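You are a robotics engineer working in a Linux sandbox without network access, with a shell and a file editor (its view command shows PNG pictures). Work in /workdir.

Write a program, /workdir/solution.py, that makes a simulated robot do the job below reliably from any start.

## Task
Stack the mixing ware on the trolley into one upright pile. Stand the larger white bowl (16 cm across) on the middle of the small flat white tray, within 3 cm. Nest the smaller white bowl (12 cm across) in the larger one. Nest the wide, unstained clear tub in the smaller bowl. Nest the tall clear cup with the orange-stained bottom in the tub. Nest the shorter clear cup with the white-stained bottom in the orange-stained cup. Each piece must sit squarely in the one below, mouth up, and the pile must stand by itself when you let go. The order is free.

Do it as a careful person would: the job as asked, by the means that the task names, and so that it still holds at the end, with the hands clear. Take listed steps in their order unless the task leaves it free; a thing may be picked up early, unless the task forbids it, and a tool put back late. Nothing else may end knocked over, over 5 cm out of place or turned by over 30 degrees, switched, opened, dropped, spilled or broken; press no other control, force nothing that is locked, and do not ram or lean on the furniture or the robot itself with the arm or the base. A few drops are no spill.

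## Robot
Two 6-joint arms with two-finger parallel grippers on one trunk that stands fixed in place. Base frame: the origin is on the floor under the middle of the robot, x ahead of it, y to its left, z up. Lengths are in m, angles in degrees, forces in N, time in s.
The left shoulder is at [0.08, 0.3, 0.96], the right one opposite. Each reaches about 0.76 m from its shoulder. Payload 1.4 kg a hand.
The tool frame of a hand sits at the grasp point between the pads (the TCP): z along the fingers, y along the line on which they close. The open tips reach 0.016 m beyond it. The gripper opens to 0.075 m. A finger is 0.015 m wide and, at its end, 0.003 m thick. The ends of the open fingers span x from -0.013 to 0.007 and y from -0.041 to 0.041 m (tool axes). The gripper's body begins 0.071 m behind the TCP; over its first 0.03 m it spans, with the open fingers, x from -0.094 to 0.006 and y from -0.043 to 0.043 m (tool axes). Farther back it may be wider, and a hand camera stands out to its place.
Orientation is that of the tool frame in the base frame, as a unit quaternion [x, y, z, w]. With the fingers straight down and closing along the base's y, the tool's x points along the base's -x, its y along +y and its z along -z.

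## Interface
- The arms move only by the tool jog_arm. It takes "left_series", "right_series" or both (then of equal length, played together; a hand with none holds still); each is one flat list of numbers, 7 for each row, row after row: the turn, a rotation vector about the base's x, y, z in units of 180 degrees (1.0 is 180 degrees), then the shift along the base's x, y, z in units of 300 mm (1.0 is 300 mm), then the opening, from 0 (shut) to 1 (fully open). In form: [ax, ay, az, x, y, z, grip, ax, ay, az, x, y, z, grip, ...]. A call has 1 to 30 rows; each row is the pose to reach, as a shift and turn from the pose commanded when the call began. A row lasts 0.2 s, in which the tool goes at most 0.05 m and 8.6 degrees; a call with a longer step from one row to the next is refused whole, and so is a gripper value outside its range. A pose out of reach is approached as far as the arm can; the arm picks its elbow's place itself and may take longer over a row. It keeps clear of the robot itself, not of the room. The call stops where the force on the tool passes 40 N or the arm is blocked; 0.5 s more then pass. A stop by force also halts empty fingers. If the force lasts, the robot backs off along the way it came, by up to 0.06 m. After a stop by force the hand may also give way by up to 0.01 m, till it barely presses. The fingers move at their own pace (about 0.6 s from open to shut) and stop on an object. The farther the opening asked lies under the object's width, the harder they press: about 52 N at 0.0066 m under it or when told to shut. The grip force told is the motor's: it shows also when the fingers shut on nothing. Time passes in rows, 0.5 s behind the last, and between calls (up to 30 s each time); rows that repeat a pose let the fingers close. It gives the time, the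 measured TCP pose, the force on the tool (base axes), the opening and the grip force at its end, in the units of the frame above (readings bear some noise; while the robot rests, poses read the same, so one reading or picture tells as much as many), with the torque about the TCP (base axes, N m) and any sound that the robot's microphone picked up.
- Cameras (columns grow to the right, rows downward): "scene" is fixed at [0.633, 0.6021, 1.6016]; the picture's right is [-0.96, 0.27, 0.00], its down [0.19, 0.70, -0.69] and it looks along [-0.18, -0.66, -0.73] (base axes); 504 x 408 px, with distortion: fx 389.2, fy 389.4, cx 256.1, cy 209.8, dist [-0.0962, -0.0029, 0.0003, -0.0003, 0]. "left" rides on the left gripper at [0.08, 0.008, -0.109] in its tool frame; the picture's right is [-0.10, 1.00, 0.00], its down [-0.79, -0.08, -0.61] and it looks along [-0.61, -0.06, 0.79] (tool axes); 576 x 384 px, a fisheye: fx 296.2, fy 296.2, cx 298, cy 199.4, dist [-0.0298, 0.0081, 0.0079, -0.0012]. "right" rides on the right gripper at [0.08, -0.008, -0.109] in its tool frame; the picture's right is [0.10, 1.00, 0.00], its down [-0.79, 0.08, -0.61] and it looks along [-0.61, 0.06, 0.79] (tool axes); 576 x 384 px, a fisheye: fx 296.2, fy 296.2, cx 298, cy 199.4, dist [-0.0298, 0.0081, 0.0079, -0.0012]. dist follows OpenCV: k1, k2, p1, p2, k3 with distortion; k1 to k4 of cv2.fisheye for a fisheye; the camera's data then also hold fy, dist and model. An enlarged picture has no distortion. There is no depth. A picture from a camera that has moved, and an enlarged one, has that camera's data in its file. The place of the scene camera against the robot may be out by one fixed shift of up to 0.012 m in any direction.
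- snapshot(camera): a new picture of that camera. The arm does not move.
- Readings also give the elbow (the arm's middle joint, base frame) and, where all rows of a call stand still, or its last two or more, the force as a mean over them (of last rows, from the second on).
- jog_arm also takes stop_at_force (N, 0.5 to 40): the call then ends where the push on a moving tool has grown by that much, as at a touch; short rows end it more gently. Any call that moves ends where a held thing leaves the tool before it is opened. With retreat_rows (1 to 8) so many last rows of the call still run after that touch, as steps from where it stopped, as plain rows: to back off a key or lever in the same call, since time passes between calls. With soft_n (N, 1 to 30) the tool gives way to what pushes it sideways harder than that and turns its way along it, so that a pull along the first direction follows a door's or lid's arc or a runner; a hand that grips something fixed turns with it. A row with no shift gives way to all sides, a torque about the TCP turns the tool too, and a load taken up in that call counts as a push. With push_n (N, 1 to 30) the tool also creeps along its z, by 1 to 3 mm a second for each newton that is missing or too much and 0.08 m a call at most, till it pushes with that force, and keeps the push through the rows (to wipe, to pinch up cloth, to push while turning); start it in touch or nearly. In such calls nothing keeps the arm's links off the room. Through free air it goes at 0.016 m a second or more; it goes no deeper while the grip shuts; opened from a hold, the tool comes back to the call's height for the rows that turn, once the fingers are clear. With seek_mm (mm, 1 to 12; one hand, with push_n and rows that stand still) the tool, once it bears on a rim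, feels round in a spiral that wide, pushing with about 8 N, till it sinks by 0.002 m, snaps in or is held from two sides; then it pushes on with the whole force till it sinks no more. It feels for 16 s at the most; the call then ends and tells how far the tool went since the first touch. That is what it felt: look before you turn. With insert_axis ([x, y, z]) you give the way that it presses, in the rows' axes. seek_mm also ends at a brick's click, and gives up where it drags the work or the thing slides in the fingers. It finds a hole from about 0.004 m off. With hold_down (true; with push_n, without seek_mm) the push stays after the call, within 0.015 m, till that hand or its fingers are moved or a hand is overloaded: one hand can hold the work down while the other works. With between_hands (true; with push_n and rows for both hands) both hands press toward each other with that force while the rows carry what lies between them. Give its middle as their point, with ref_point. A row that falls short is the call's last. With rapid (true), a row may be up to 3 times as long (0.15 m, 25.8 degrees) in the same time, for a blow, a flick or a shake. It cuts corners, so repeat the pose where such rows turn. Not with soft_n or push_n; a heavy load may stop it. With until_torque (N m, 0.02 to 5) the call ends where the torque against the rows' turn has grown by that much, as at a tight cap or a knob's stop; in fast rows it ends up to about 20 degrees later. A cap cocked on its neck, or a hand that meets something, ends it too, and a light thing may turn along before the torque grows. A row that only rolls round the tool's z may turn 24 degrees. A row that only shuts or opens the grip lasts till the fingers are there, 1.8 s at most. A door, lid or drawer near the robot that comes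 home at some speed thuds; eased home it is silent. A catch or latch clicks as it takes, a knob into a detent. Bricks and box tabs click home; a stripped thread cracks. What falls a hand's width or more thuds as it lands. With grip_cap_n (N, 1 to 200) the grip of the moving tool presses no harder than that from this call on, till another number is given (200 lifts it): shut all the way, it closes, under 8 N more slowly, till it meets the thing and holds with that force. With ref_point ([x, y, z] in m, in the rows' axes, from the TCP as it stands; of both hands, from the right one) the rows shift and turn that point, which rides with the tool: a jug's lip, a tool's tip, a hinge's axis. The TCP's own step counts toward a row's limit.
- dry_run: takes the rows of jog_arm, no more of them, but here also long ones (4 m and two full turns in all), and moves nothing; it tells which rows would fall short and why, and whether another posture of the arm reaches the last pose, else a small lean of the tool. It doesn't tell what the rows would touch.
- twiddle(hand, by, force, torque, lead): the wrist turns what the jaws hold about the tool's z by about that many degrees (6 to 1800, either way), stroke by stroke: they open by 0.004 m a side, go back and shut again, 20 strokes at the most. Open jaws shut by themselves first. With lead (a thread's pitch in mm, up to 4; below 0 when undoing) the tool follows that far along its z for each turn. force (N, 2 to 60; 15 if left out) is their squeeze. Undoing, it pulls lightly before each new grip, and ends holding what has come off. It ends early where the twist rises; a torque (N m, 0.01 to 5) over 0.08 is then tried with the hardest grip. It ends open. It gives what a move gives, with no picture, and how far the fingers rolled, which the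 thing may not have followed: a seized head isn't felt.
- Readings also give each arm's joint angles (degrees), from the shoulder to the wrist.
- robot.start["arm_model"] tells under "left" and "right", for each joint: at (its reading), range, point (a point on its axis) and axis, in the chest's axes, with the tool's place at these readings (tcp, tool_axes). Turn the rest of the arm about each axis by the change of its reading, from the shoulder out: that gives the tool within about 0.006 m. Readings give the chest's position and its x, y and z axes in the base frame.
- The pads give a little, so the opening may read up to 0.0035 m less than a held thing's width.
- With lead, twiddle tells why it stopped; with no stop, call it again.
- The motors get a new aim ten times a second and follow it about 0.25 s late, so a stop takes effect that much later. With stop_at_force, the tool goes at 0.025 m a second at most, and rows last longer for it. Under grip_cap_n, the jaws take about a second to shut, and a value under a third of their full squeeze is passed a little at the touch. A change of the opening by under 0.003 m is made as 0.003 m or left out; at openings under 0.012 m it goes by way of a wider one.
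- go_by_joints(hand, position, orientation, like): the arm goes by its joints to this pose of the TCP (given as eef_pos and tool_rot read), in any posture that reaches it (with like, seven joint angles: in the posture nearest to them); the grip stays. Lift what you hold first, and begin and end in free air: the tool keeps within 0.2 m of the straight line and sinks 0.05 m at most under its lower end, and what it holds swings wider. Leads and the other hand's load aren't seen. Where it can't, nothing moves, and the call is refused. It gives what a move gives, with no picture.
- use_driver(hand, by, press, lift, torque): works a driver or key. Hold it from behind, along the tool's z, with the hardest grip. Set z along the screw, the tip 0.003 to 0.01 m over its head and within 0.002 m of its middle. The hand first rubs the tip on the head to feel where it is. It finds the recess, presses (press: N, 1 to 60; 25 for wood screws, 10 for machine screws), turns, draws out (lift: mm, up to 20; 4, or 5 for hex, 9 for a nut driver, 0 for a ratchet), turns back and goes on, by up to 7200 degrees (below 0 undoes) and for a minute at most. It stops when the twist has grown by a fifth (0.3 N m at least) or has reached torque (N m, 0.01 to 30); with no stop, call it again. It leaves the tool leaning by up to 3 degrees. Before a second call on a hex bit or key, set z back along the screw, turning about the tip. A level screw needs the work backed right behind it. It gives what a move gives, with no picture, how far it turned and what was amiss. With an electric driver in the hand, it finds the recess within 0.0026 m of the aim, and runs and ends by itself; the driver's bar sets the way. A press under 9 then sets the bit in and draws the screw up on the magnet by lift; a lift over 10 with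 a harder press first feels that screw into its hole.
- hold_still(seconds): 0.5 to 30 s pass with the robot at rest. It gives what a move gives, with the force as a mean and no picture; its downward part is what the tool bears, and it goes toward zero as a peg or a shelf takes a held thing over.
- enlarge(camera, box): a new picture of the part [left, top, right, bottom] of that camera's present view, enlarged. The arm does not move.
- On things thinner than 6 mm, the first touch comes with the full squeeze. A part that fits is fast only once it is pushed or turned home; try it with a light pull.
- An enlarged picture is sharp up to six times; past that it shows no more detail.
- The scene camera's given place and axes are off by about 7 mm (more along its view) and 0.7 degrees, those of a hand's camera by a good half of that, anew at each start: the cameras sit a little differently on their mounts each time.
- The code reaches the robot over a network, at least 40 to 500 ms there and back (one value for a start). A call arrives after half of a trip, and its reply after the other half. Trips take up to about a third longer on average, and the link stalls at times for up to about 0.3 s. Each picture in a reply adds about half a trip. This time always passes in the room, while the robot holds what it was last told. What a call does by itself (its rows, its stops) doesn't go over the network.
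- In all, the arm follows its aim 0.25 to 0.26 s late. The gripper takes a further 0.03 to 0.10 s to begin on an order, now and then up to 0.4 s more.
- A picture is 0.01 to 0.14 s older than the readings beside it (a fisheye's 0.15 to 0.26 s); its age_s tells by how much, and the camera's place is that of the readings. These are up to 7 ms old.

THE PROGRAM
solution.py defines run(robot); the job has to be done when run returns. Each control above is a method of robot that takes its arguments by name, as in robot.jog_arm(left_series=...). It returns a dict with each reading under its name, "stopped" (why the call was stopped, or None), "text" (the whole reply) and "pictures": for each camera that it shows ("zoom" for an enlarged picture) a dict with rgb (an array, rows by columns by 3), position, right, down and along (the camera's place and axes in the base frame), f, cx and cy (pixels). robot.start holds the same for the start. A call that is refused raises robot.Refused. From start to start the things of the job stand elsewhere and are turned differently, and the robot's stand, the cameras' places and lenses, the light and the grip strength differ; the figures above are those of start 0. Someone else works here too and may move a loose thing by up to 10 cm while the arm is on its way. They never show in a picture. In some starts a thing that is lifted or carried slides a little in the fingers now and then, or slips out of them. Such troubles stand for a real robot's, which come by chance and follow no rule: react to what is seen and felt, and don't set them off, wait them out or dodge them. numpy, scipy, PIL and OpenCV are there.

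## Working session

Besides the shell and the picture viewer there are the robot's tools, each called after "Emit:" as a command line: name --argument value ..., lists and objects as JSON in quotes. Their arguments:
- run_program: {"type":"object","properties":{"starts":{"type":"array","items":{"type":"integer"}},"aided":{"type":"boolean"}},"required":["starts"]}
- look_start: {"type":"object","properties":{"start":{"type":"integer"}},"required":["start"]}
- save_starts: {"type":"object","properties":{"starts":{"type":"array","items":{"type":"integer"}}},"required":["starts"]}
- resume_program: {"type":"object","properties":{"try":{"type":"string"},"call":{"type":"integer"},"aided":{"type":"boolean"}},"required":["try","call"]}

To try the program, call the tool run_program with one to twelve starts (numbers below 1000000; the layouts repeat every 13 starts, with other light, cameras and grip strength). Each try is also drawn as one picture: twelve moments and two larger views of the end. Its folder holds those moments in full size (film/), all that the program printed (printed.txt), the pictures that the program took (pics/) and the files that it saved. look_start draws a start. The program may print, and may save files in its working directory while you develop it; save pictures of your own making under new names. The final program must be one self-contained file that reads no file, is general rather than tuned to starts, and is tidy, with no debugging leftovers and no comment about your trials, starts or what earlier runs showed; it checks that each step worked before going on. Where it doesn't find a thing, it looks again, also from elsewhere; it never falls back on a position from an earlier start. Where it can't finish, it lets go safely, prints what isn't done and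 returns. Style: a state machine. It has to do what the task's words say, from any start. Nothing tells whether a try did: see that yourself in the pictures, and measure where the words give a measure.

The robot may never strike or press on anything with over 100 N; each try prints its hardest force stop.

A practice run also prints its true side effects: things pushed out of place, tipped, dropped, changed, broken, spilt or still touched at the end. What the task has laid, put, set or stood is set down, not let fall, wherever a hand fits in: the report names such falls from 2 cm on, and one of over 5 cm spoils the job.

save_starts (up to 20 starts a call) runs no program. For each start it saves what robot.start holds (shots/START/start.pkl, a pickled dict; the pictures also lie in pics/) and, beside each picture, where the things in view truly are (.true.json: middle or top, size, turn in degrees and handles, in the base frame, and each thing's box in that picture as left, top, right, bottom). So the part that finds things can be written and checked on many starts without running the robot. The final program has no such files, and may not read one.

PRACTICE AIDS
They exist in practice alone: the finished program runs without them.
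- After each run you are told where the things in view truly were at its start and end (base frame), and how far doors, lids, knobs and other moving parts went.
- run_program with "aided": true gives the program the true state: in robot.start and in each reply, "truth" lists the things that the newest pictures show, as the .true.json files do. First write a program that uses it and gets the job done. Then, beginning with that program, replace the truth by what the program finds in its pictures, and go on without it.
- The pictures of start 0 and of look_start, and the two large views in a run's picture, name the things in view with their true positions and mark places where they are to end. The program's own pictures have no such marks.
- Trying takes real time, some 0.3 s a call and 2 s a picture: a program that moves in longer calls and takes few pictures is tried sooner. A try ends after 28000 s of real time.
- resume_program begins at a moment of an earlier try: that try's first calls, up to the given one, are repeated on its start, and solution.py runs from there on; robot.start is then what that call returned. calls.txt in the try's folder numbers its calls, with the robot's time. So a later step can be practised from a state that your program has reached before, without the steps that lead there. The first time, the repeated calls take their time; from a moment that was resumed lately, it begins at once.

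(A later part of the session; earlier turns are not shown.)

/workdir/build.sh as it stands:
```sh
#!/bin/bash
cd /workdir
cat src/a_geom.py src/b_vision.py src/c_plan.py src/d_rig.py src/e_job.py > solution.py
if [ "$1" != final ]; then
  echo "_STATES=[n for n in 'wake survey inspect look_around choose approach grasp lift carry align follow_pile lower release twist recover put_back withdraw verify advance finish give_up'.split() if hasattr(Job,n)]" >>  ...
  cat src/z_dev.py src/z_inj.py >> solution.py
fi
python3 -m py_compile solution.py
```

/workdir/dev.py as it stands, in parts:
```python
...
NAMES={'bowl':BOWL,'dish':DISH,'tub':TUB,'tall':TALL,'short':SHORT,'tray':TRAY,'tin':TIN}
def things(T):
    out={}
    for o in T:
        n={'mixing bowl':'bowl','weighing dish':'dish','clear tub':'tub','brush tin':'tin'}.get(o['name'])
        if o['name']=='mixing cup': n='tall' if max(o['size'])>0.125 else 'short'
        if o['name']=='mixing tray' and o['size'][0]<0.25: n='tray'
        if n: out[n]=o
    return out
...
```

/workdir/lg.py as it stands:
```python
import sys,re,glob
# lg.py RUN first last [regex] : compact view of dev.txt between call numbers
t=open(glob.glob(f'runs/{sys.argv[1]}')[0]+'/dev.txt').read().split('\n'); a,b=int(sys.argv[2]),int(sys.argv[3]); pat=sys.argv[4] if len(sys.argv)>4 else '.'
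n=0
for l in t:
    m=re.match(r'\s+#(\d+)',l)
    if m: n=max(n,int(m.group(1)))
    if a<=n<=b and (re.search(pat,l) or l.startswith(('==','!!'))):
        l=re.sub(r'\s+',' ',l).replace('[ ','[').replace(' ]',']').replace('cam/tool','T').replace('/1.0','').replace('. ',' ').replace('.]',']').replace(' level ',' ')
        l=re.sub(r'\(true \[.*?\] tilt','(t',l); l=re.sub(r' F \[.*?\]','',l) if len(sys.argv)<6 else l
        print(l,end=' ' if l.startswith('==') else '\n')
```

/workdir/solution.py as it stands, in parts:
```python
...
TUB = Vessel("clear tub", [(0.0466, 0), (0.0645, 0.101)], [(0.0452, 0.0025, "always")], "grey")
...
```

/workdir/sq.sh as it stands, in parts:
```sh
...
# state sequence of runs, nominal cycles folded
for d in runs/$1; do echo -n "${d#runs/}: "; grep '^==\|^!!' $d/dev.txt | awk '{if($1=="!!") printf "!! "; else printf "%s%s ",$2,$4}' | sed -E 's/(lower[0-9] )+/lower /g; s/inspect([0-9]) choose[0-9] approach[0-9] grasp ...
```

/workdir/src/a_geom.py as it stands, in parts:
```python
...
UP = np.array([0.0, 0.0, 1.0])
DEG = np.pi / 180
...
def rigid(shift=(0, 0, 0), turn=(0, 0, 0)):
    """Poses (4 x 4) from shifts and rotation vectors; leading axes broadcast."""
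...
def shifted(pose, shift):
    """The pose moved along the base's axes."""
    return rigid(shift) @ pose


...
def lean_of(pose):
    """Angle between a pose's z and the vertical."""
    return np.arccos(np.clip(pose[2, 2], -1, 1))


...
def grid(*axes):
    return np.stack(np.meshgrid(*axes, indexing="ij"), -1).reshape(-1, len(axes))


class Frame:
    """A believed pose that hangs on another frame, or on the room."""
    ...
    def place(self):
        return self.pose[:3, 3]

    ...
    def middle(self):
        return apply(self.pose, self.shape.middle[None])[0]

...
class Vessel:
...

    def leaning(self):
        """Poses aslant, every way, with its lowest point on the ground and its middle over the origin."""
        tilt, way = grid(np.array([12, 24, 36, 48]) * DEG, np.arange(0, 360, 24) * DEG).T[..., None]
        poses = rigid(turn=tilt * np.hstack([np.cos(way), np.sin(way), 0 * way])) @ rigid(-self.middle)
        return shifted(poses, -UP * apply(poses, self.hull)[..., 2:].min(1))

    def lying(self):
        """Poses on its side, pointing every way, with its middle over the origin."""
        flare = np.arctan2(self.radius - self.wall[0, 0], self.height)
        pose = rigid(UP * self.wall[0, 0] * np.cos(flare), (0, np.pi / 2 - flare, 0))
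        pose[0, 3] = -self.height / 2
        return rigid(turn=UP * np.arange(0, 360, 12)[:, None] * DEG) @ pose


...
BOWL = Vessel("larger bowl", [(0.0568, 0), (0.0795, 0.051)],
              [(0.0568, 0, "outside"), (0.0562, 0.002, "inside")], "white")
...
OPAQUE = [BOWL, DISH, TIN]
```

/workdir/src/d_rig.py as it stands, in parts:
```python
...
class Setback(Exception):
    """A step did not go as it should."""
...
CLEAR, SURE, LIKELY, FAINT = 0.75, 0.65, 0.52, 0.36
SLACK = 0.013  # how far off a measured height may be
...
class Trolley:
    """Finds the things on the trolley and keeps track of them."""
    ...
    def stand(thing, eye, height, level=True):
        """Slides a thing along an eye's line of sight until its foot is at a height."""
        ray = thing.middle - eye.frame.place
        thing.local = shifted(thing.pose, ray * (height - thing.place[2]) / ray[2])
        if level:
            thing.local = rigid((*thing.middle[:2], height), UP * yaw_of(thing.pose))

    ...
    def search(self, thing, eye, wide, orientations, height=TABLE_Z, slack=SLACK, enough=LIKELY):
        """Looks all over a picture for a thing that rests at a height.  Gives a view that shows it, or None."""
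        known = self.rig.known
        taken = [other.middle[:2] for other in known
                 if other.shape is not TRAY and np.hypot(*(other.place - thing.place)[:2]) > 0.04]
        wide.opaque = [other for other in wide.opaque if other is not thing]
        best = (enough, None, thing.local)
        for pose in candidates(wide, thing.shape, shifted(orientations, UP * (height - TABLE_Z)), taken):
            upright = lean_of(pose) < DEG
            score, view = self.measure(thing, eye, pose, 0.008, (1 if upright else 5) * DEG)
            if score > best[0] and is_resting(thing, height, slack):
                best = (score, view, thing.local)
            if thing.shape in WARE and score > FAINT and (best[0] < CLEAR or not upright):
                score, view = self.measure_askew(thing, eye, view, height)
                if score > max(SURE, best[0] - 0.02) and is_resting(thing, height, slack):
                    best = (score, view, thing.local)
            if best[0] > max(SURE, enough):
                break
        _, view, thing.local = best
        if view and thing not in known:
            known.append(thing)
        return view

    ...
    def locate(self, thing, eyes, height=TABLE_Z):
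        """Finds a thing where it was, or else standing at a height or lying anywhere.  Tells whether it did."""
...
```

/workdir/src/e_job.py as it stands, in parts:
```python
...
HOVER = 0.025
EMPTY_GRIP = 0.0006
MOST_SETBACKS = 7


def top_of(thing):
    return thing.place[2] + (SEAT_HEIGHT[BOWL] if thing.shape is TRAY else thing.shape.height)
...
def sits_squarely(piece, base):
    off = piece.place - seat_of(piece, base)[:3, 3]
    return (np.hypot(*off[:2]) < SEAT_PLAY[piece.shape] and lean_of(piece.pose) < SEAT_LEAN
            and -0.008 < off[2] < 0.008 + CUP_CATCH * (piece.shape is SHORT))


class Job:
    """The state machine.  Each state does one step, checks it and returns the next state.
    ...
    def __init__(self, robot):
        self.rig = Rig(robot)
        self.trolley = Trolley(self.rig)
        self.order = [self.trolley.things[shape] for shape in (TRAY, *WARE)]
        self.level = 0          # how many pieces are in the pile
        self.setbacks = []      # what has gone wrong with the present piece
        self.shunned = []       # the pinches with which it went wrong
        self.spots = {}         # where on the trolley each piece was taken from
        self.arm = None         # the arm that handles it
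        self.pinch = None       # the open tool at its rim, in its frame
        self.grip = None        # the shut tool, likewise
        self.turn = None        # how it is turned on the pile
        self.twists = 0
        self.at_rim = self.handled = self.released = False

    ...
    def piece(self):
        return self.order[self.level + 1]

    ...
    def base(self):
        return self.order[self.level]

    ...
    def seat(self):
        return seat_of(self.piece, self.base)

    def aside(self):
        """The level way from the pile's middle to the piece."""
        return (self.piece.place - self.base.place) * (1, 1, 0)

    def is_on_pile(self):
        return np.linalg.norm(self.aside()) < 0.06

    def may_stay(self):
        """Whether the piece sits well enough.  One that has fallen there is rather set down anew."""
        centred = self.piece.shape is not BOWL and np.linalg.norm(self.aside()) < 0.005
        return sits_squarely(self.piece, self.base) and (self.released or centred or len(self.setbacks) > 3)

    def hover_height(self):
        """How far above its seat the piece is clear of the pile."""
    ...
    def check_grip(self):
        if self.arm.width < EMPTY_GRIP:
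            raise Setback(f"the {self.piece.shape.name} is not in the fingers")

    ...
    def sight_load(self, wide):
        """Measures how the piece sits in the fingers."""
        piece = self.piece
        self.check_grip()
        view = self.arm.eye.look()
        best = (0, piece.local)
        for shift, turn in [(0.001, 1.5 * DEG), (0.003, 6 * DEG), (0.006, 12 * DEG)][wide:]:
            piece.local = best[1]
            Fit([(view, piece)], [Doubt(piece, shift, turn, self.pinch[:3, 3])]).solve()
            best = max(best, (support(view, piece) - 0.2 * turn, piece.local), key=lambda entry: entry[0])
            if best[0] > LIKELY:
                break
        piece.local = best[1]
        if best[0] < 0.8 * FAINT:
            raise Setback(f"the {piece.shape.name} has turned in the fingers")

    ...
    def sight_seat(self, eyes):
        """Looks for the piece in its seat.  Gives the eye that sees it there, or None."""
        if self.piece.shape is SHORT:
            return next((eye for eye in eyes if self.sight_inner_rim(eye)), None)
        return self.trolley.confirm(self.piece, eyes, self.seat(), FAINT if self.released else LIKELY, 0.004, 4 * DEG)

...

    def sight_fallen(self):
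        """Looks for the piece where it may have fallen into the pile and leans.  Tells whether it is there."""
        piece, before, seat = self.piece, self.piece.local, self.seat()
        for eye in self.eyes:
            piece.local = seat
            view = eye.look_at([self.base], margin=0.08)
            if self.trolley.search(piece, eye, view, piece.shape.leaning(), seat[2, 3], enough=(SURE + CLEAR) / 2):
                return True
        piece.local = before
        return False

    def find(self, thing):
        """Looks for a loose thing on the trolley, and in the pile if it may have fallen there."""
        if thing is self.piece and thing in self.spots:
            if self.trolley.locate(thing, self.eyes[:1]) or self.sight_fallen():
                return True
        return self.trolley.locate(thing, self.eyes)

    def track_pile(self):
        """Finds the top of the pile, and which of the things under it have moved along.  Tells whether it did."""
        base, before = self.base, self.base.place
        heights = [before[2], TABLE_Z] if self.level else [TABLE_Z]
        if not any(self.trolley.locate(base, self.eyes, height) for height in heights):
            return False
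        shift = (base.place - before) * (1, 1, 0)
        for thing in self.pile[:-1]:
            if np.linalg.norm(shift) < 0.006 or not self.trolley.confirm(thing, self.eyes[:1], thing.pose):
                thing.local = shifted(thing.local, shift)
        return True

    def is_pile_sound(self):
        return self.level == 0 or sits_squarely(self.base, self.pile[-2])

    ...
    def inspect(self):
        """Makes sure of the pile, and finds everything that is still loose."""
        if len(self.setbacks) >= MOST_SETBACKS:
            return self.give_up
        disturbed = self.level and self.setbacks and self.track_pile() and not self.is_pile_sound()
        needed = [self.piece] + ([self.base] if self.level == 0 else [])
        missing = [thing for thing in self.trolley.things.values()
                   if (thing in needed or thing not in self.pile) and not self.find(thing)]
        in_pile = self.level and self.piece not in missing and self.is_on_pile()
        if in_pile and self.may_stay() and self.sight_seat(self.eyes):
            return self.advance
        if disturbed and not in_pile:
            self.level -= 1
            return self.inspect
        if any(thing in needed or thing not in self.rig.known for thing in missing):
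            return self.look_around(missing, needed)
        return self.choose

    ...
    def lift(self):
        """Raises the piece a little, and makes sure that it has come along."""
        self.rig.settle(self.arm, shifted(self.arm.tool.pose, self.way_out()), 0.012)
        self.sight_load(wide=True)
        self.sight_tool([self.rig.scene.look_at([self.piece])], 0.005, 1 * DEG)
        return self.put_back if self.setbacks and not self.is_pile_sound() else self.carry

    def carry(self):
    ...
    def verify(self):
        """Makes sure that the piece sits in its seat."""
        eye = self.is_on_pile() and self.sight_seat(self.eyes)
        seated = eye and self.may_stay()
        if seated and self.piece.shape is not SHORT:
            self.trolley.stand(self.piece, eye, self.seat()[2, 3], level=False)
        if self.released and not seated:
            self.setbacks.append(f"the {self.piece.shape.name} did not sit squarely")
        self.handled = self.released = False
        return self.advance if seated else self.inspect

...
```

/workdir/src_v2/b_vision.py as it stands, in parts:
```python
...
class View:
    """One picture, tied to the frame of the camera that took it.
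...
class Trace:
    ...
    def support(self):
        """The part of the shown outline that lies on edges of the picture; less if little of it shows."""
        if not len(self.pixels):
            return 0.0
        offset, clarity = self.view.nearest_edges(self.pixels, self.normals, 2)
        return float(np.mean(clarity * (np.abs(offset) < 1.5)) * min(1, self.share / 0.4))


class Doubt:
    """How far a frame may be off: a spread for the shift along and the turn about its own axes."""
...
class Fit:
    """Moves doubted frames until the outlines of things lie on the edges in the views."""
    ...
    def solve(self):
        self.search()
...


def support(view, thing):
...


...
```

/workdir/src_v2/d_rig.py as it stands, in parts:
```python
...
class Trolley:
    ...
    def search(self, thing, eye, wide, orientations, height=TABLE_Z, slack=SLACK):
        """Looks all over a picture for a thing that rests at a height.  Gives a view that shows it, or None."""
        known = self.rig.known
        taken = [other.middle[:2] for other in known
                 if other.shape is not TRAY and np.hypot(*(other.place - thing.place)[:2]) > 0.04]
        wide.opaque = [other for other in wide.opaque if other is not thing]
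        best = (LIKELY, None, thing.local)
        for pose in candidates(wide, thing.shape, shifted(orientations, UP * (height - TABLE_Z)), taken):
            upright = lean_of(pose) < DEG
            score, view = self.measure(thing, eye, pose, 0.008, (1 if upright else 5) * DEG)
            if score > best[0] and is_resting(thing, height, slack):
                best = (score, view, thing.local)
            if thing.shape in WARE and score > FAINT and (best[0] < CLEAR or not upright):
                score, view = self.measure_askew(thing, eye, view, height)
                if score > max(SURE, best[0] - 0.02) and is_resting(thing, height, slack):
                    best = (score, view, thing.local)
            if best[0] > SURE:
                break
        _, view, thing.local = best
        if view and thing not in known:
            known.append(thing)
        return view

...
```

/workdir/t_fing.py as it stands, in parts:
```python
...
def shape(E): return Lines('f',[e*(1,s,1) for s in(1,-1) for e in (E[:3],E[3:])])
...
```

View /workdir/runs/026_start40/film.png

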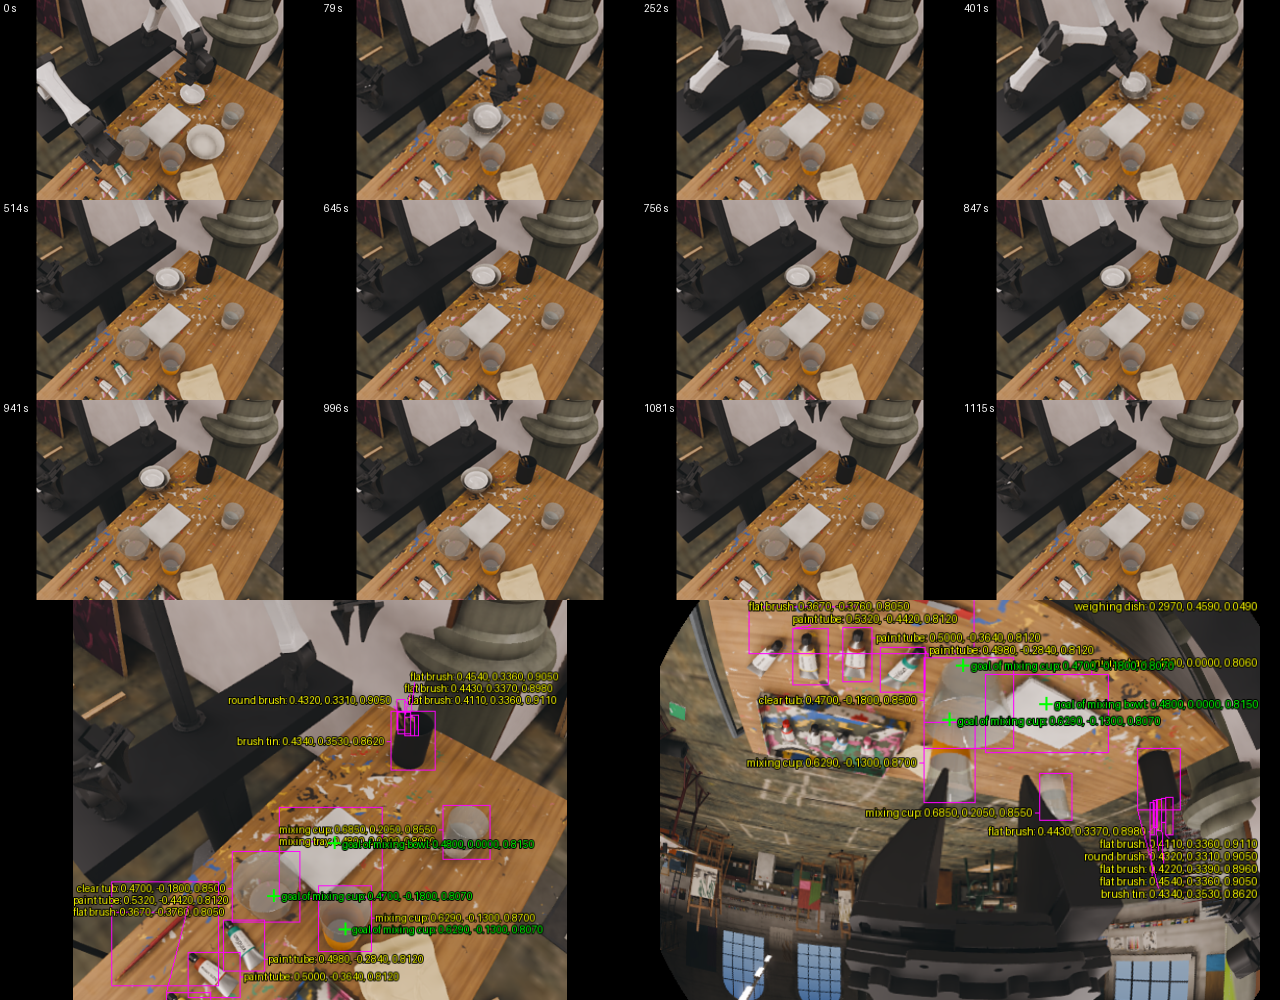

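```bash
cd /workdir
python3 lg.py 026_start40 66 114 'jog|^ +(dish|bowl) \[|arm ' | cut -c1-170 | tail -32
echo; echo "grip widths after shutting, all natural+injected runs"; python3 - <<'EOF'
import re,glob,numpy as np,collections
W=collections.defaultdict(list)
for f in sorted(glob.glob('runs/*/dev.txt')):
    if int(f.split('/')[1][:3])<8: continue
    last=None
    for l in open(f):
        m=re.search(r' w ([\d.]+) (\d+)',l)
        if m: last=float(m.group(1))
        if l.startswith('== lift'): W[int(l.split()[3]),'026_start40' in f].append(last*1e3)
for k in sorted(W): print(k,len(W[k]),np.percentile(W[k],[0,5,50,95,99,100]).round(1))
EOF
```

```text
== recover 1  #68 t66.6 jog l rows 2 [422.3 41.4 956.2] lag [-6.9 2.6 -5.3] 1.9 w 0.0170 0 
== withdraw 1  #69 t68.4 jog l rows 6 [420.5 36.1 1004.5] lag [0.8 -0.2 -6.1] 0.7 w 0.0170 0 
 #70 t71.9 jog l rows 12 [259.4 301.2 1111.6] lag [1.2 -1.4 0.6] 0.2 w 0.0170 0 
== verify 1 == inspect 1  bowl [477.5 2.1 837.5] lean 1.1 (t 0 err [1.5 -1.9 -0.5])
 dish [477.5 10.1 839.4] lean 0.3 (t 0 err [1.5 -1.9 0.4])
== choose 1  arm left at [473.8 68.1 859.3] z [34 -22 -91] x [-94 -8 -33]
== approach 1  #79 t77.7 jog l rows 13 [470.3 84 901.4] lag [-3.5 2.1 2.7] 0.4 w 0.0198 0 
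 #81 t79.2 jog l rows 2 [471.2 75.8 891.5] lag [-3.8 2.4 1.1] 0.4 w 0.0198 0 
== grasp 1  #82 t80.6 jog l rows 4 [482.6 65.4 882.1] lag [6.8 -0.5 20.3] 2.4 w 0.0198 0 
 #84 t82.5 jog l rows 4 [489 61 880] lag [23.5 -2.5 41.4] 7.0 w 0.0198 0 
 #85 t83.5 jog l rows 2 [488.8 60.2 879.7] lag [31.3 -4.4 46.8] 9.0 w 0.0198 0 
 #86 t84.4 jog l rows 2 [488.9 60.2 879.7] lag [33.3 -5.1 45.6] 9.4 w 0.0198 0 
 #87 t85.4 jog l rows 2 [488.8 60.3 879.6] lag [34.1 -5.4 44.8] 9.6 w 0.0198 0 
 #88 t86.5 jog l rows 2 [488.8 60.2 879.6] lag [34.6 -5.7 44.4] 9.6 w 0.0198 0 
!! SETBACK grasp 1 Setback('the fingers do not get over the rim of the smaller bowl')
== recover 1  #89 t87.5 jog l rows 2 [488.7 60.2 879.4] lag [34.5 -5.7 44.2] 9.6 w 0.0170 0 
== withdraw 1  #90 t89.6 jog l rows 8 [470.1 73.7 894.9] lag [-2.7 -0.7 -9.7] 1.0 w 0.0170 0 
 #91 t93.0 jog l rows 12 [258.7 294.7 1107.8] lag [0.2 -0.1 -1.8] 0.4 w 0.0170 0 
== inspect 1  bowl [474.8 -8.6 837.5] lean 0.1 (t 0 err [1.8 -1.6 -0.5])
 dish [476.1 2.2 839] lean 0.2 (t 0 err [2.1 -1.8 0])
== choose 1  arm right at [453.8 55.8 858.8] z [54 -2 -84] x [-77 -40 -49]
== approach 1  #100 t99.1 jog r rows 13 [449.3 66.1 915.4] lag [0.8 -1.4 6.1] 0.8 w 0.0198 0 
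 #102 t100.7 jog r rows 3 [446.6 72.1 896.5] lag [0.3 -2.6 4.7] 0.6 w 0.0198 0 
 #103 t101.7 jog r rows 2 [447.4 75.9 898.1] lag [0.6 -0 4.9] 0.6 w 0.0198 0 
== grasp 1  #104 t103.0 jog r rows 4 [447.6 67.1 862.1] lag [-1.5 0.3 -0.7] 0.3 w 0.0198 0 
 #106 t104.5 jog r rows 2 [451.1 65.3 859.9] lag [-2.4 0.6 -5.6] 0.9 w 0.0198 0 
 #107 t105.5 jog r rows 2 [451.9 63.7 860.9] lag [-2.5 -0.7 -9.5] 1.3 w 0.0198 0 
 #108 t106.5 jog r rows 2 [452.2 64.8 865.3] lag [-2.2 -0.9 -8.9] 1.4 w 0.0198 0 
 #109 t112.2 jog r rows 2 [455.9 60 878.4] lag [1.5 -5.7 4.2] 2.6 w 0.0093 53 
== lift 1  #110 t114.2 jog r rows 7 [450.8 65.1 941] lag [-3.6 -0.6 -4.7] 0.9 w 0.0090 54 
== carry 1  #113 t116.7 jog r rows 5 [442 51.3 919.7] lag [-4.6 0.6 -16.4] 2.9 w 0.0090 53 
== align 1 

grip widths after shutting, all natural+injected runs
(0, False) 102 [2.2 2.2 2.5 6.  6.  6.5]
(0, True) 1 [2.2 2.2 2.2 2.2 2.2 2.2]
(1, False) 116 [3.4 3.5 4.1 5.8 6.5 8.6]
(1, True) 21 [ 4.2  5.4  7.4 10.6 10.6 10.6]
(2, False) 87 [1.7 1.9 4.  5.5 5.5 5.5]
(3, False) 83 [1.9 2.2 5.1 6.6 6.9 7.3]
(4, False) 81 [1.8 1.9 3.5 5.8 6.1 6.2]
```

```bash
cd /workdir && for s in 39 46; do echo "--- $s"; awk '/INJECT/{f=1} f' runs/026_start$s/dev.txt | awk '/== choose/{exit} {print}' | sed -E 's/ +/ /g' | grep -E '^==|\| tub|^ tub' | awk '/^==/{printf "%s ",$2; next} {print}' | sed -E 's/\[[^]]*\] \[[^]]*\] tub/tub/; s/ err .*//' | awk '{ok=1; if(match($0,/tub [01]\.[0-9]+\//)){v=substr($0,RSTART+4,4)+0; if(v<0.38 && NR>4) ok=0} if(ok) print}' | cut -c1-150 | head -30; done
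```

```text
--- 39
recover withdraw verify  #126 fit tub in scene tub 0.34/1.0 | tub [460.5 22.9 890.6] lean 13.0 (true [457. 18. 891.] tilt 25
 #127 fit tub in handZ tub 0.20/0.9 | tub [462.7 22.4 892.1] lean 17.6 (true [457. 18. 891.] tilt 25
 #128 fit tub in handZ tub 0.22/0.9 | tub [456.5 23. 888.7] lean 11.6 (true [457. 18. 891.] tilt 25
inspect  #133 fit tub in scene tub 0.18/1.0 | tub [472.4 27. 936.7] lean 1.8 (true [457. 18. 891.] tilt 25
 #136 fit tub in scene tub 0.38/0.9 | tub [501.2 1.9 862.4] lean 7.6 (true [457. 18. 891.] tilt 25
 #137 fit tub in scene tub 0.39/0.8 | tub [497.9 2.6 857.9] lean 7.4 (true [457. 18. 891.] tilt 25
 #143 fit tub in scene tub 0.40/1.0 | tub [ 266.7 -420.3 856.1] lean 73.2 (true [457. 18. 891.] tilt 25
 #143 fit tub in scene tub 0.44/1.0 | tub [ 264. -423.8 859.2] lean 73.2 (true [457. 18. 891.] tilt 25
 #144 fit tub in scene tub 0.44/1.0 | tub [ 261.3 -427.8 863.8] lean 73.2 (true [457. 18. 891.] tilt 25
 #145 fit tub in scene tub 0.52/0.8 | tub [458.1 -13. 860.8] lean 73.5 (true [457. 18. 891.] tilt 25
 #145 fit tub in scene tub 0.51/0.9 | tub [458.7 -13.2 861.8] lean 73.4 (true [457. 18. 891.] tilt 25
 #146 fit tub in scene tub 0.54/0.8 | tub [458. -13. 860.6] lean 73.5 (true [457. 18. 891.] tilt 25
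 #150 fit tub in scene tub 0.39/1.0 | tub [500.8 17.9 905.8] lean 32.2 (true [457. 18. 891.] tilt 25
 #151 fit tub in scene tub 0.39/1.0 | tub [500.8 17.6 905.5] lean 32.1 (true [457. 18. 891.] tilt 25
 #154 fit tub in scene tub 0.63/1.0 | tub [460.7 27.1 894.3] lean 24.8 (true [457. 18. 891.] tilt 25
 #154 fit tub in scene tub 0.66/1.0 | tub [459.1 27.7 892.4] lean 24.8 (true [457. 18. 891.] tilt 25
 #155 fit tub in scene tub 0.56/1.0 | tub [465.9 24.1 901.5] lean 25.1 (true [457. 18. 891.] tilt 25
 #161 fit tub in handZ tub 0.46/1.0 | tub [415.1 107.5 901.5] lean 48.7 (true [457. 18. 891.] tilt 25
 #161 fit tub in handZ tub 0.46/1.0 | tub [415.2 107.5 901.4] lean 48.7 (true [457. 18. 891.] tilt 25
 #162 fit tub in handZ tub 0.46/1.0 | tub [411.6 109.7 904.9] lean 48.7 (true [457. 18. 891.] tilt 25
 #163 fit tub in handZ tub 0.43/1.0 | tub [363.1 98.5 904.3] lean 48.7 (true [457. 18. 891.] tilt 25
 #163 fit tub in handZ tub 0.43/1.0 | tub [362.3 98.9 904.9] lean 48.7 (true [457. 18. 891.] tilt 25
 #164 fit tub in handZ tub 0.43/1.0 | tub [361.5 99.5 905.6] lean 48.7 (true [457. 18. 891.] tilt 25
 #169 fit tub in handZ tub 0.43/1.0 | tub [348.9 -68.1 910.9] lean 51.3 (true [457. 18. 891.] tilt 25
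 #169 fit tub in handZ tub 0.42/1.0 | tub [348.7 -68.5 911.3] lean 51.3 (true [457. 18. 891.] tilt 25
 #170 fit tub in handZ tub 0.45/1.0 | tub [353.7 -63.5 903.8] lean 51.3 (true [457. 18. 891.] tilt 25
 #190 fit tub in handZ tub 0.38/0.9 | tub [397.1 -48.5 866.8] lean 0.6 (true [457. 18. 891.] tilt 25
 #190 fit tub in handZ tub 0.40/0.9 | tub [396.3 -49.6 867.6] lean 0.9 (true [457. 18. 891.] tilt 25
 #197 fit tub in scene tub 0.42/1.0 | tub [ 265.9 -421.2 856.5] lean 73.2 (true [457. 18. 891.] tilt 25
 #197 fit tub in scene tub 0.43/1.0 | tub [ 263.2 -425. 860.7] lean 73.2 (true [457. 18. 891.] tilt 25
--- 46
recover withdraw verify  #116 fit tub in scene tub 0.34/0.9 | tub [508.4 15.1 883.1] lean 17.5 (true [497. 27. 893.] tilt 35
 #117 fit tub in handZ tub 0.25/1.0 | tub [498.7 14.6 897.8] lean 14.3 (true [497. 27. 893.] tilt 35
 #118 fit tub in handZ tub 0.21/0.8 | tub [498.7 16.6 888.5] lean 11.7 (true [497. 27. 893.] tilt 35
inspect  #123 fit tub in scene tub 0.10/1.0 | tub [508.1 -3.9 940.3] lean 6.0 (true [497. 27. 893.] tilt 35
 #137 fit tub in scene tub 0.40/1.0 | tub [527.2 18.7 905.3] lean 33.6 (true [497. 27. 893.] tilt 35
 #137 fit tub in scene tub 0.43/1.0 | tub [527.6 17.4 905.9] lean 33.0 (true [497. 27. 893.] tilt 35
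 #138 fit tub in scene tub 0.40/1.0 | tub [526.9 17.7 906.7] lean 34.1 (true [497. 27. 893.] tilt 35
 #139 fit tub in scene tub 0.43/1.0 | tub [536.4 28.8 897.6] lean 18.1 (true [497. 27. 893.] tilt 35
 #139 fit tub in scene tub 0.43/1.0 | tub [536.9 25.4 896.8] lean 17.4 (true [497. 27. 893.] tilt 35
 #142 fit tub in scene tub 0.40/1.0 | tub [521. 15. 894.7] lean 34.6 (true [497. 27. 893.] tilt 35
 #149 fit tub in handZ tub 0.46/1.0 | tub [ 642.7 -251.1 918.9] lean 33.2 (true [497. 27. 893.] tilt 35
 #149 fit tub in handZ tub 0.46/1.0 | tub [ 642.3 -250.6 919.2] lean 33.2 (true [497. 27. 893.] tilt 35
 #150 fit tub in handZ tub 0.41/1.0 | tub [ 665.3 -284.3 905.5] lean 33.2 (true [497. 27. 893.] tilt 35
 #156 fit tub in handZ tub 0.42/1.0 | tub [498.5 25.6 894.2] lean 34.4 (true [497. 27. 893.] tilt 35
 #156 fit tub in handZ tub 0.43/1.0 | tub [499.1 26.5 893.6] lean 34.5 (true [497. 27. 893.] tilt 35
 #157 fit tub in handZ tub 0.38/1.0 | tub [480. 10.9 904.8] lean 35.7 (true [497. 27. 893.] tilt 35
 #183 fit tub in scene tub 0.42/1.0 | tub [ 880.3 -244.4 860.2] lean 68.6 (true [497. 27. 893.] tilt 35
 #184 fit tub in scene tub 0.38/1.0 | tub [ 880.8 -242.9 863.5] lean 66.8 (true [497. 27. 893.] tilt 35
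 #186 fit tub in handZ tub 0.48/1.0 | tub [922.3 -92.4 843.5] lean 89.6 (true [497. 27. 893.] tilt 35
 #186 fit tub in handZ tub 0.49/1.0 | tub [923.7 -93.2 842.8] lean 89.6 (true [497. 27. 893.] tilt 35
 #187 fit tub in handZ tub 0.45/1.0 | tub [869.8 -65.4 861.2] lean 89.7 (true [497. 27. 893.] tilt 35
 #190 fit tub in handZ tub 0.55/1.0 | tub [819.3 -39.7 857.4] lean 89.7 (true [497. 27. 893.] tilt 35
 #190 fit tub in handZ tub 0.55/1.0 | tub [818.9 -39.4 856.4] lean 89.7 (true [497. 27. 893.] tilt 35
 #191 fit tub in handZ tub 0.46/1.0 | tub [803.5 -31.5 866.3] lean 89.7 (true [497. 27. 893.] tilt 35
 #193 fit tub in handZ tub 0.48/1.0 | tub [809.9 -34.8 854.8] lean 89.7 (true [497. 27. 893.] tilt 35
 #193 fit tub in handZ tub 0.55/1.0 | tub [816.2 -38. 856.9] lean 89.8 (true [497. 27. 893.] tilt 35
 #194 fit tub in handZ tub 0.46/1.0 | tub [801. -30.2 868.2] lean 89.7 (true [497. 27. 893.] tilt 35
 tub [819.3 -39.7 857.4] lean 89.7 (true [497. 27. 893.] tilt 35
```

```bash
cd /workdir && python3 - <<'EOF'
def edit(p,pairs):
    s=open(p).read()
    for a,b in pairs:
        assert s.count(a)==1,(s.count(a),a)
        s=s.replace(a,b)
    open(p,'w').write(s)
edit('src/e_job.py',[
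('''    def may_stay(self):
        """Whether the piece sits well enough.  One that has fallen there is rather set down anew."""
        centred = self.piece.shape is not BOWL and np.linalg.norm(self.aside()) < 0.005
        return sits_squarely(self.piece, self.base) and (self.released or centred or len(self.setbacks) > 3)

''',''),
("if in_pile and self.may_stay() and self.sight_seat(self.eyes):","if in_pile and sits_squarely(self.piece, self.base) and self.sight_seat(self.eyes):"),
('''        """Makes sure that the piece sits in its seat."""
        eye = self.is_on_pile() and self.sight_seat(self.eyes)
        seated = eye and self.may_stay()
''','''        """Makes sure that the piece sits in its seat.  A bowl that fell on the tray is set down anew."""
        eye = self.is_on_pile() and self.sight_seat(self.eyes)
        seated = eye and sits_squarely(self.piece, self.base) and (self.released or self.piece.shape is not BOWL)
'''),
('''        return self.put_back if self.setbacks and not self.is_pile_sound() else self.carry
''','''        if self.setbacks and not self.is_pile_sound():
            raise Setback(f"the {self.base.shape.name} has to be set right first")
        return self.carry
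'''),
('''        self.check_grip()
        if piece not in self.spots or not self.is_on_pile():
''','''        self.check_grip()
        if self.level and self.is_on_pile() and arm.width > DOUBLE_GRIP:
            raise Setback(f"the fingers hold more than the {piece.shape.name}")
        if piece not in self.spots or not self.is_on_pile():
'''),
('''EMPTY_GRIP = 0.0006
MOST_SETBACKS = 7
''','''EMPTY_GRIP = 0.0006
DOUBLE_GRIP = 0.008  # an opening that takes two walls
MOST_SETBACKS = 7    # with one piece
MOST_ROUNDS = 30     # with all of them
'''),
("        self.twists = 0\n","        self.twists = self.rounds = 0\n"),
('''        if len(self.setbacks) >= MOST_SETBACKS:
            return self.give_up
        disturbed''','''        self.rounds += 1
        if self.rounds > MOST_ROUNDS:
            self.setbacks.append("the pile does not stay as it is built")
        if self.rounds > MOST_ROUNDS or len(self.setbacks) >= MOST_SETBACKS:
            return self.give_up
        disturbed'''),
])
EOF
cat t_fall.py; sed -n 1,40p dev.py
```

```text
"""leaning search on logged scene zooms: t_fall.py RUNGLOB state level-of-piece [call]"""
from dev import *
class Rg: pass
class Ey:
    def __init__(s,v): s.v=v; s.frame=v.camera
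    def look_at(s,*a,**k): return s.v
order=['tray','bowl','dish','tub','tall','short']
def trial(d,n,lv,show=None):
    log,pics=pickle.load(open(d+'/log.pkl','rb'))
    e=[p for p in pics if p[0]==n][-1]; pose={}
    for p in pics:
        if p[0]<=n: pose.update(dict(p[3]))
    fr={k:Frame(pose[k],shape=NAMES[k]) for k in order[:lv+1]}
    v=View(e[5],Frame(e[4]),[f for f in fr.values() if f.shape in OPAQUE])
    rg=Rg(); rg.known=list(fr.values()); t=Trolley(rg); pc=Frame(shape=NAMES[order[lv+1]]); base=fr[order[lv]]
    seat=seat_of(pc,base); pc.local=seat; t0=time.time()
    ok=t.search(pc,Ey(v),v,pc.shape.leaning(),seat[2,3],enough=0.3)
    print(d[5:],n,order[lv+1],'sup %.2f'%(support(v,pc) if ok else 0),'off',((pc.middle-base.place)*1e3).round(),'lean %.0f'%np.degrees(lean_of(pc.pose)),'%.1fs'%(time.time()-t0),end=' | ' if show is None else '\n')
    return overlay(v,[pc])
if __name__=='__main__':
    ims=[trial('runs/012_start42',107,1,1)]
    import re
    for lv in (1,2,3,4):
        for d in sorted(glob.glob('runs/020*')):
            n=int(re.search(r'== verify level %d\n\s+#(\d+)'%(lv-1),open(d+'/dev.txt').read()).group(1))
            ims.append(trial(d,n,lv))
        print()
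    mont(ims[:2]+ims[7::6],'v/a.png',5,w=330)
"""offline helpers"""
import pickle,glob,os,sys,json,time
from mont import mont
for _f in sorted(glob.glob('/workdir/src/[a-h]_*.py')):
    if 'explore' not in _f: exec(compile(open(_f).read(),_f,'exec'))
np.set_printoptions(precision=1,suppress=True,linewidth=170)
NAMES={'bowl':BOWL,'dish':DISH,'tub':TUB,'tall':TALL,'short':SHORT,'tray':TRAY,'tin':TIN}
def things(T):
    out={}
    for o in T:
        n={'mixing bowl':'bowl','weighing dish':'dish','clear tub':'tub','brush tin':'tin'}.get(o['name'])
        if o['name']=='mixing cup': n='tall' if max(o['size'])>0.125 else 'short'
        if o['name']=='mixing tray' and o['size'][0]<0.25: n='tray'
        if n: out[n]=o
    return out
def truth_frames(T):
    return {n:Frame(rigid([*o['centre'][:2],.8],UP*o['yaw']*DEG*(n=='tray')),shape=NAMES[n]) for n,o in things(T).items()}
def tool_of(rep,h):
    return rigid(rep[h+'_eef_pos'],Rotation.from_quat(rep[h+'_tool_rot']).as_rotvec())
def overlay(view,ths,k=1.0,text=''):
    im=cv2.resize(view.picture['rgb'][...,::-1],None,fx=k,fy=k,interpolation=cv2.INTER_CUBIC)
    for j,t in enumerate(ths):
        for u in Trace(view,t,72).pixels: cv2.circle(im,(int((u[0]+.5)*k),int((u[1]+.5)*k)),1,[(255,0,0),(0,0,255),(0,160,0),(255,0,255)][j%4],-1)
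    cv2.putText(im,text,(4,16),0,.5,(0,255,255),1)
    return im
```

```bash
cd /workdir && python3 - <<'EOF'
def edit(p,pairs):
    s=open(p).read()
    for a,b in pairs:
        if isinstance(a,tuple): a=s[s.index(a[0]):s.index(a[1])]
        assert s.count(a)==1,(s.count(a),a)
        s=s.replace(a,b)
    open(p,'w').write(s)
edit('src/a_geom.py',[(("    def leaning(self):","    def lying(self):"),'''    def leaning(self):
        """Poses tipped every way about its middle."""
        tilt, way = grid(np.array([10, 22, 34]) * DEG, np.arange(0, 360, 24) * DEG).T[..., None]
        return rigid(self.middle, tilt * np.hstack([np.cos(way), np.sin(way), 0 * way])) @ rigid(-self.middle)

''')])
edit('src/e_job.py',[(("    def sight_fallen(self):","    def find(self"),'''    def sight_fallen(self):
        """Looks for the piece where it may have fallen into the pile and leans.  Tells whether it is there."""
        piece, scene, before = self.piece, self.rig.scene, self.piece.local
        piece.local = seat = shifted(self.seat(), UP * 0.006)
        height, view = piece.middle[2], scene.look_at([piece], margin=0.04)
        trials = []
        for pose in seat @ piece.shape.leaning():
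            piece.local = pose
            Fit([(view, piece)], [Doubt(piece, 0.011, (4 * DEG, 4 * DEG, 0), piece.shape.middle)]).solve()
            trials.append((support(view, piece) * (abs(piece.middle[2] - height) < 2 * SLACK), piece.local))
        score, piece.local = max(trials, key=lambda trial: trial[0])
        self.trolley.stand(piece, scene, height + piece.place[2] - piece.middle[2], level=False)
        self.last_score = score
        if score < (SURE if piece.shape in OPAQUE else LIKELY):
            piece.local = before
            return False
        return True

''')])
EOF
cat > t_fall.py <<'EOF'
"""sight_fallen on logged scene zooms"""
from dev import *
import re
from multiprocessing import Pool
cv2.setNumThreads(1)
class O: pass
class Ey:
    def __init__(s,v): s.v=v; s.frame=v.camera
    def look_at(s,*a,**k): return s.v
order=['tray','bowl','dish','tub','tall','short']
def trial(a):
    d,n,lv=a
    log,pics=pickle.load(open(d+'/log.pkl','rb'))
    e=[p for p in pics if p[0]==n][-1]; pose={}; T={}
    for p in pics:
        if p[0]<=n: pose.update(dict(p[3]))
    for l in log[:n+1]: T.update(things(l[2].get('truth') or []))
    fr={k:Frame(pose[k],shape=NAMES[k]) for k in order[:lv+1]}
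    v=View(e[5],Frame(e[4]),[f for f in fr.values() if f.shape in OPAQUE])
    j=Job.__new__(Job); j.rig=O(); j.rig.scene=Ey(v); j.rig.known=list(fr.values()); j.trolley=Trolley(j.rig)
    pc=Frame(shape=NAMES[order[lv+1]]); j.order=[*fr.values(),pc]; j.level=lv; t0=time.process_time()
    ok=j.sight_fallen(); t=T[order[lv+1]]
    tru=(np.array(t['centre'])-T[order[lv]]['centre'])[:2]*1e3
    return '%s %d %s %s sup %.2f'%(d[5:],n,order[lv+1],ok,getattr(j,'last_score',-1))+(' off %s z %.0f lean %.0f'%(((pc.middle-j.base.middle)[:2]*1e3).round(),pc.middle[2]*1e3,np.degrees(lean_of(pc.pose))) if ok else '')+' | true %s z %.0f tilt %s  %.0fs'%(tru.round(),t['centre'][2]*1e3,t['tilt'],time.process_time()-t0)
def after_inject(d,name):
    t=open(d+'/dev.txt').read(); t=t[t.index('INJECT'):]
    return int(re.search(r'#(\d+) fit %s in scene'%name,t).group(1))
if __name__=='__main__':
    jobs=[('runs/012_start42',107,1),('runs/024_start45',222,1),('runs/024_start40',88,1),('runs/026_start39',126,2),('runs/026_start39',154,2),('runs/026_start46',116,2),('runs/026_start46',142,2)]
    for lv in (1,2,3,4):
        for d in sorted(glob.glob('runs/020*'))+sorted(glob.glob('runs/025*'))[:4]:
            m=re.search(r'== verify level %d\n\s+#(\d+)'%(lv-1),open(d+'/dev.txt').read())
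            if m and (lv!=2 or '025' not in d): jobs.append((d,int(m.group(1)),lv))
    with Pool(min(8,os.cpu_count())) as p: R=p.map(trial,jobs)
    for r in R[:7]: print(r)
    for lv in (1,2,3,4): print('absent',order[lv+1],[r.split('sup ')[1][:4] for r,a in zip(R[7:],jobs[7:]) if a[2]==lv])
EOF
nproc; time OMP_NUM_THREADS=1 python3 t_fall.py
```

```text
2
012_start42 107 dish True sup 0.99 off [-14.  29.] z 842 lean 28 | true [-10.  27.] z 849 tilt 28  2s
024_start45 222 dish True sup 0.98 off [ 4. 30.] z 844 lean 29 | true [ 8. 28.] z 849 tilt 29  2s
024_start40 88 dish True sup 0.98 off [ 4. 29.] z 844 lean 25 | true [ 5. 26.] z 848 tilt 25  2s
026_start39 126 tub True sup 0.66 off [2. 7.] z 895 lean 25 | true [-2.  8.] z 891 tilt 25  2s
026_start39 154 tub True sup 0.66 off [1. 7.] z 896 lean 25 | true [-2.  8.] z 891 tilt 25  2s
026_start46 116 tub True sup 0.64 off [ 4. 11.] z 895 lean 35 | true [3. 9.] z 893 tilt 35  2s
026_start46 142 tub True sup 0.67 off [4. 8.] z 895 lean 35 | true [3. 9.] z 893 tilt 35  3s
absent dish ['0.43', '0.50', '0.42', '0.47', '0.47', '0.40', '0.46', '0.49', '0.43', '0.41']
absent tub ['0.44', '0.43', '0.43', '0.47', '0.46', '0.42']
absent tall ['0.57', '0.52', '0.55', '0.58', '0.37', '0.44', '0.56', '0.59', '0.50', '0.53']
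absent short ['0.57', '0.55', '0.53', '0.52', '0.49', '0.49', '0.51', '0.55', '0.50', '0.52']
real	1m4.161s
user	1m37.204s
sys	0m11.355s
```

```bash
cd /workdir && python3 - <<'EOF'
def edit(p,pairs):
    s=open(p).read()
    for a,b in pairs:
        if isinstance(a,tuple): a=s[s.index(a[0]):s.index(a[1])]
        assert s.count(a)==1,(s.count(a),a)
        s=s.replace(a,b)
    open(p,'w').write(s)
edit('src/e_job.py',[(("        score, piece.local = max(trials","    def track_pile(self"),'''        score, pose = max(trials, key=lambda trial: trial[0])
        if score < (LIKELY if piece.shape is TUB else SURE):
            piece.local = before
            return False
        piece.local = pose
        self.trolley.stand(piece, scene, height + piece.place[2] - piece.middle[2], level=False)
        return True

    def find(self, thing):
        """Looks for a loose thing in the pile if it may have fallen there, and on the trolley."""
        if self.level and thing is self.piece and thing in self.spots and self.sight_fallen():
            return True
        return self.trolley.locate(thing, self.eyes)

''')])
edit('src/d_rig.py',[("if best[0] > max(SURE, enough):","if best[0] > SURE:")])
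EOF
python3 mkinj.py '42:2,carry,0.82' '39:2,carry,0.9' '40:1,carry,0.69' '43:3,carry,0.85' '45:1,carry,0.63' '46:2,carry,0.78' '48:2,carry,0.85' '50:1,carry,0.64;3,carry,0.88' && ./build.sh
```

```text
(no output)
```

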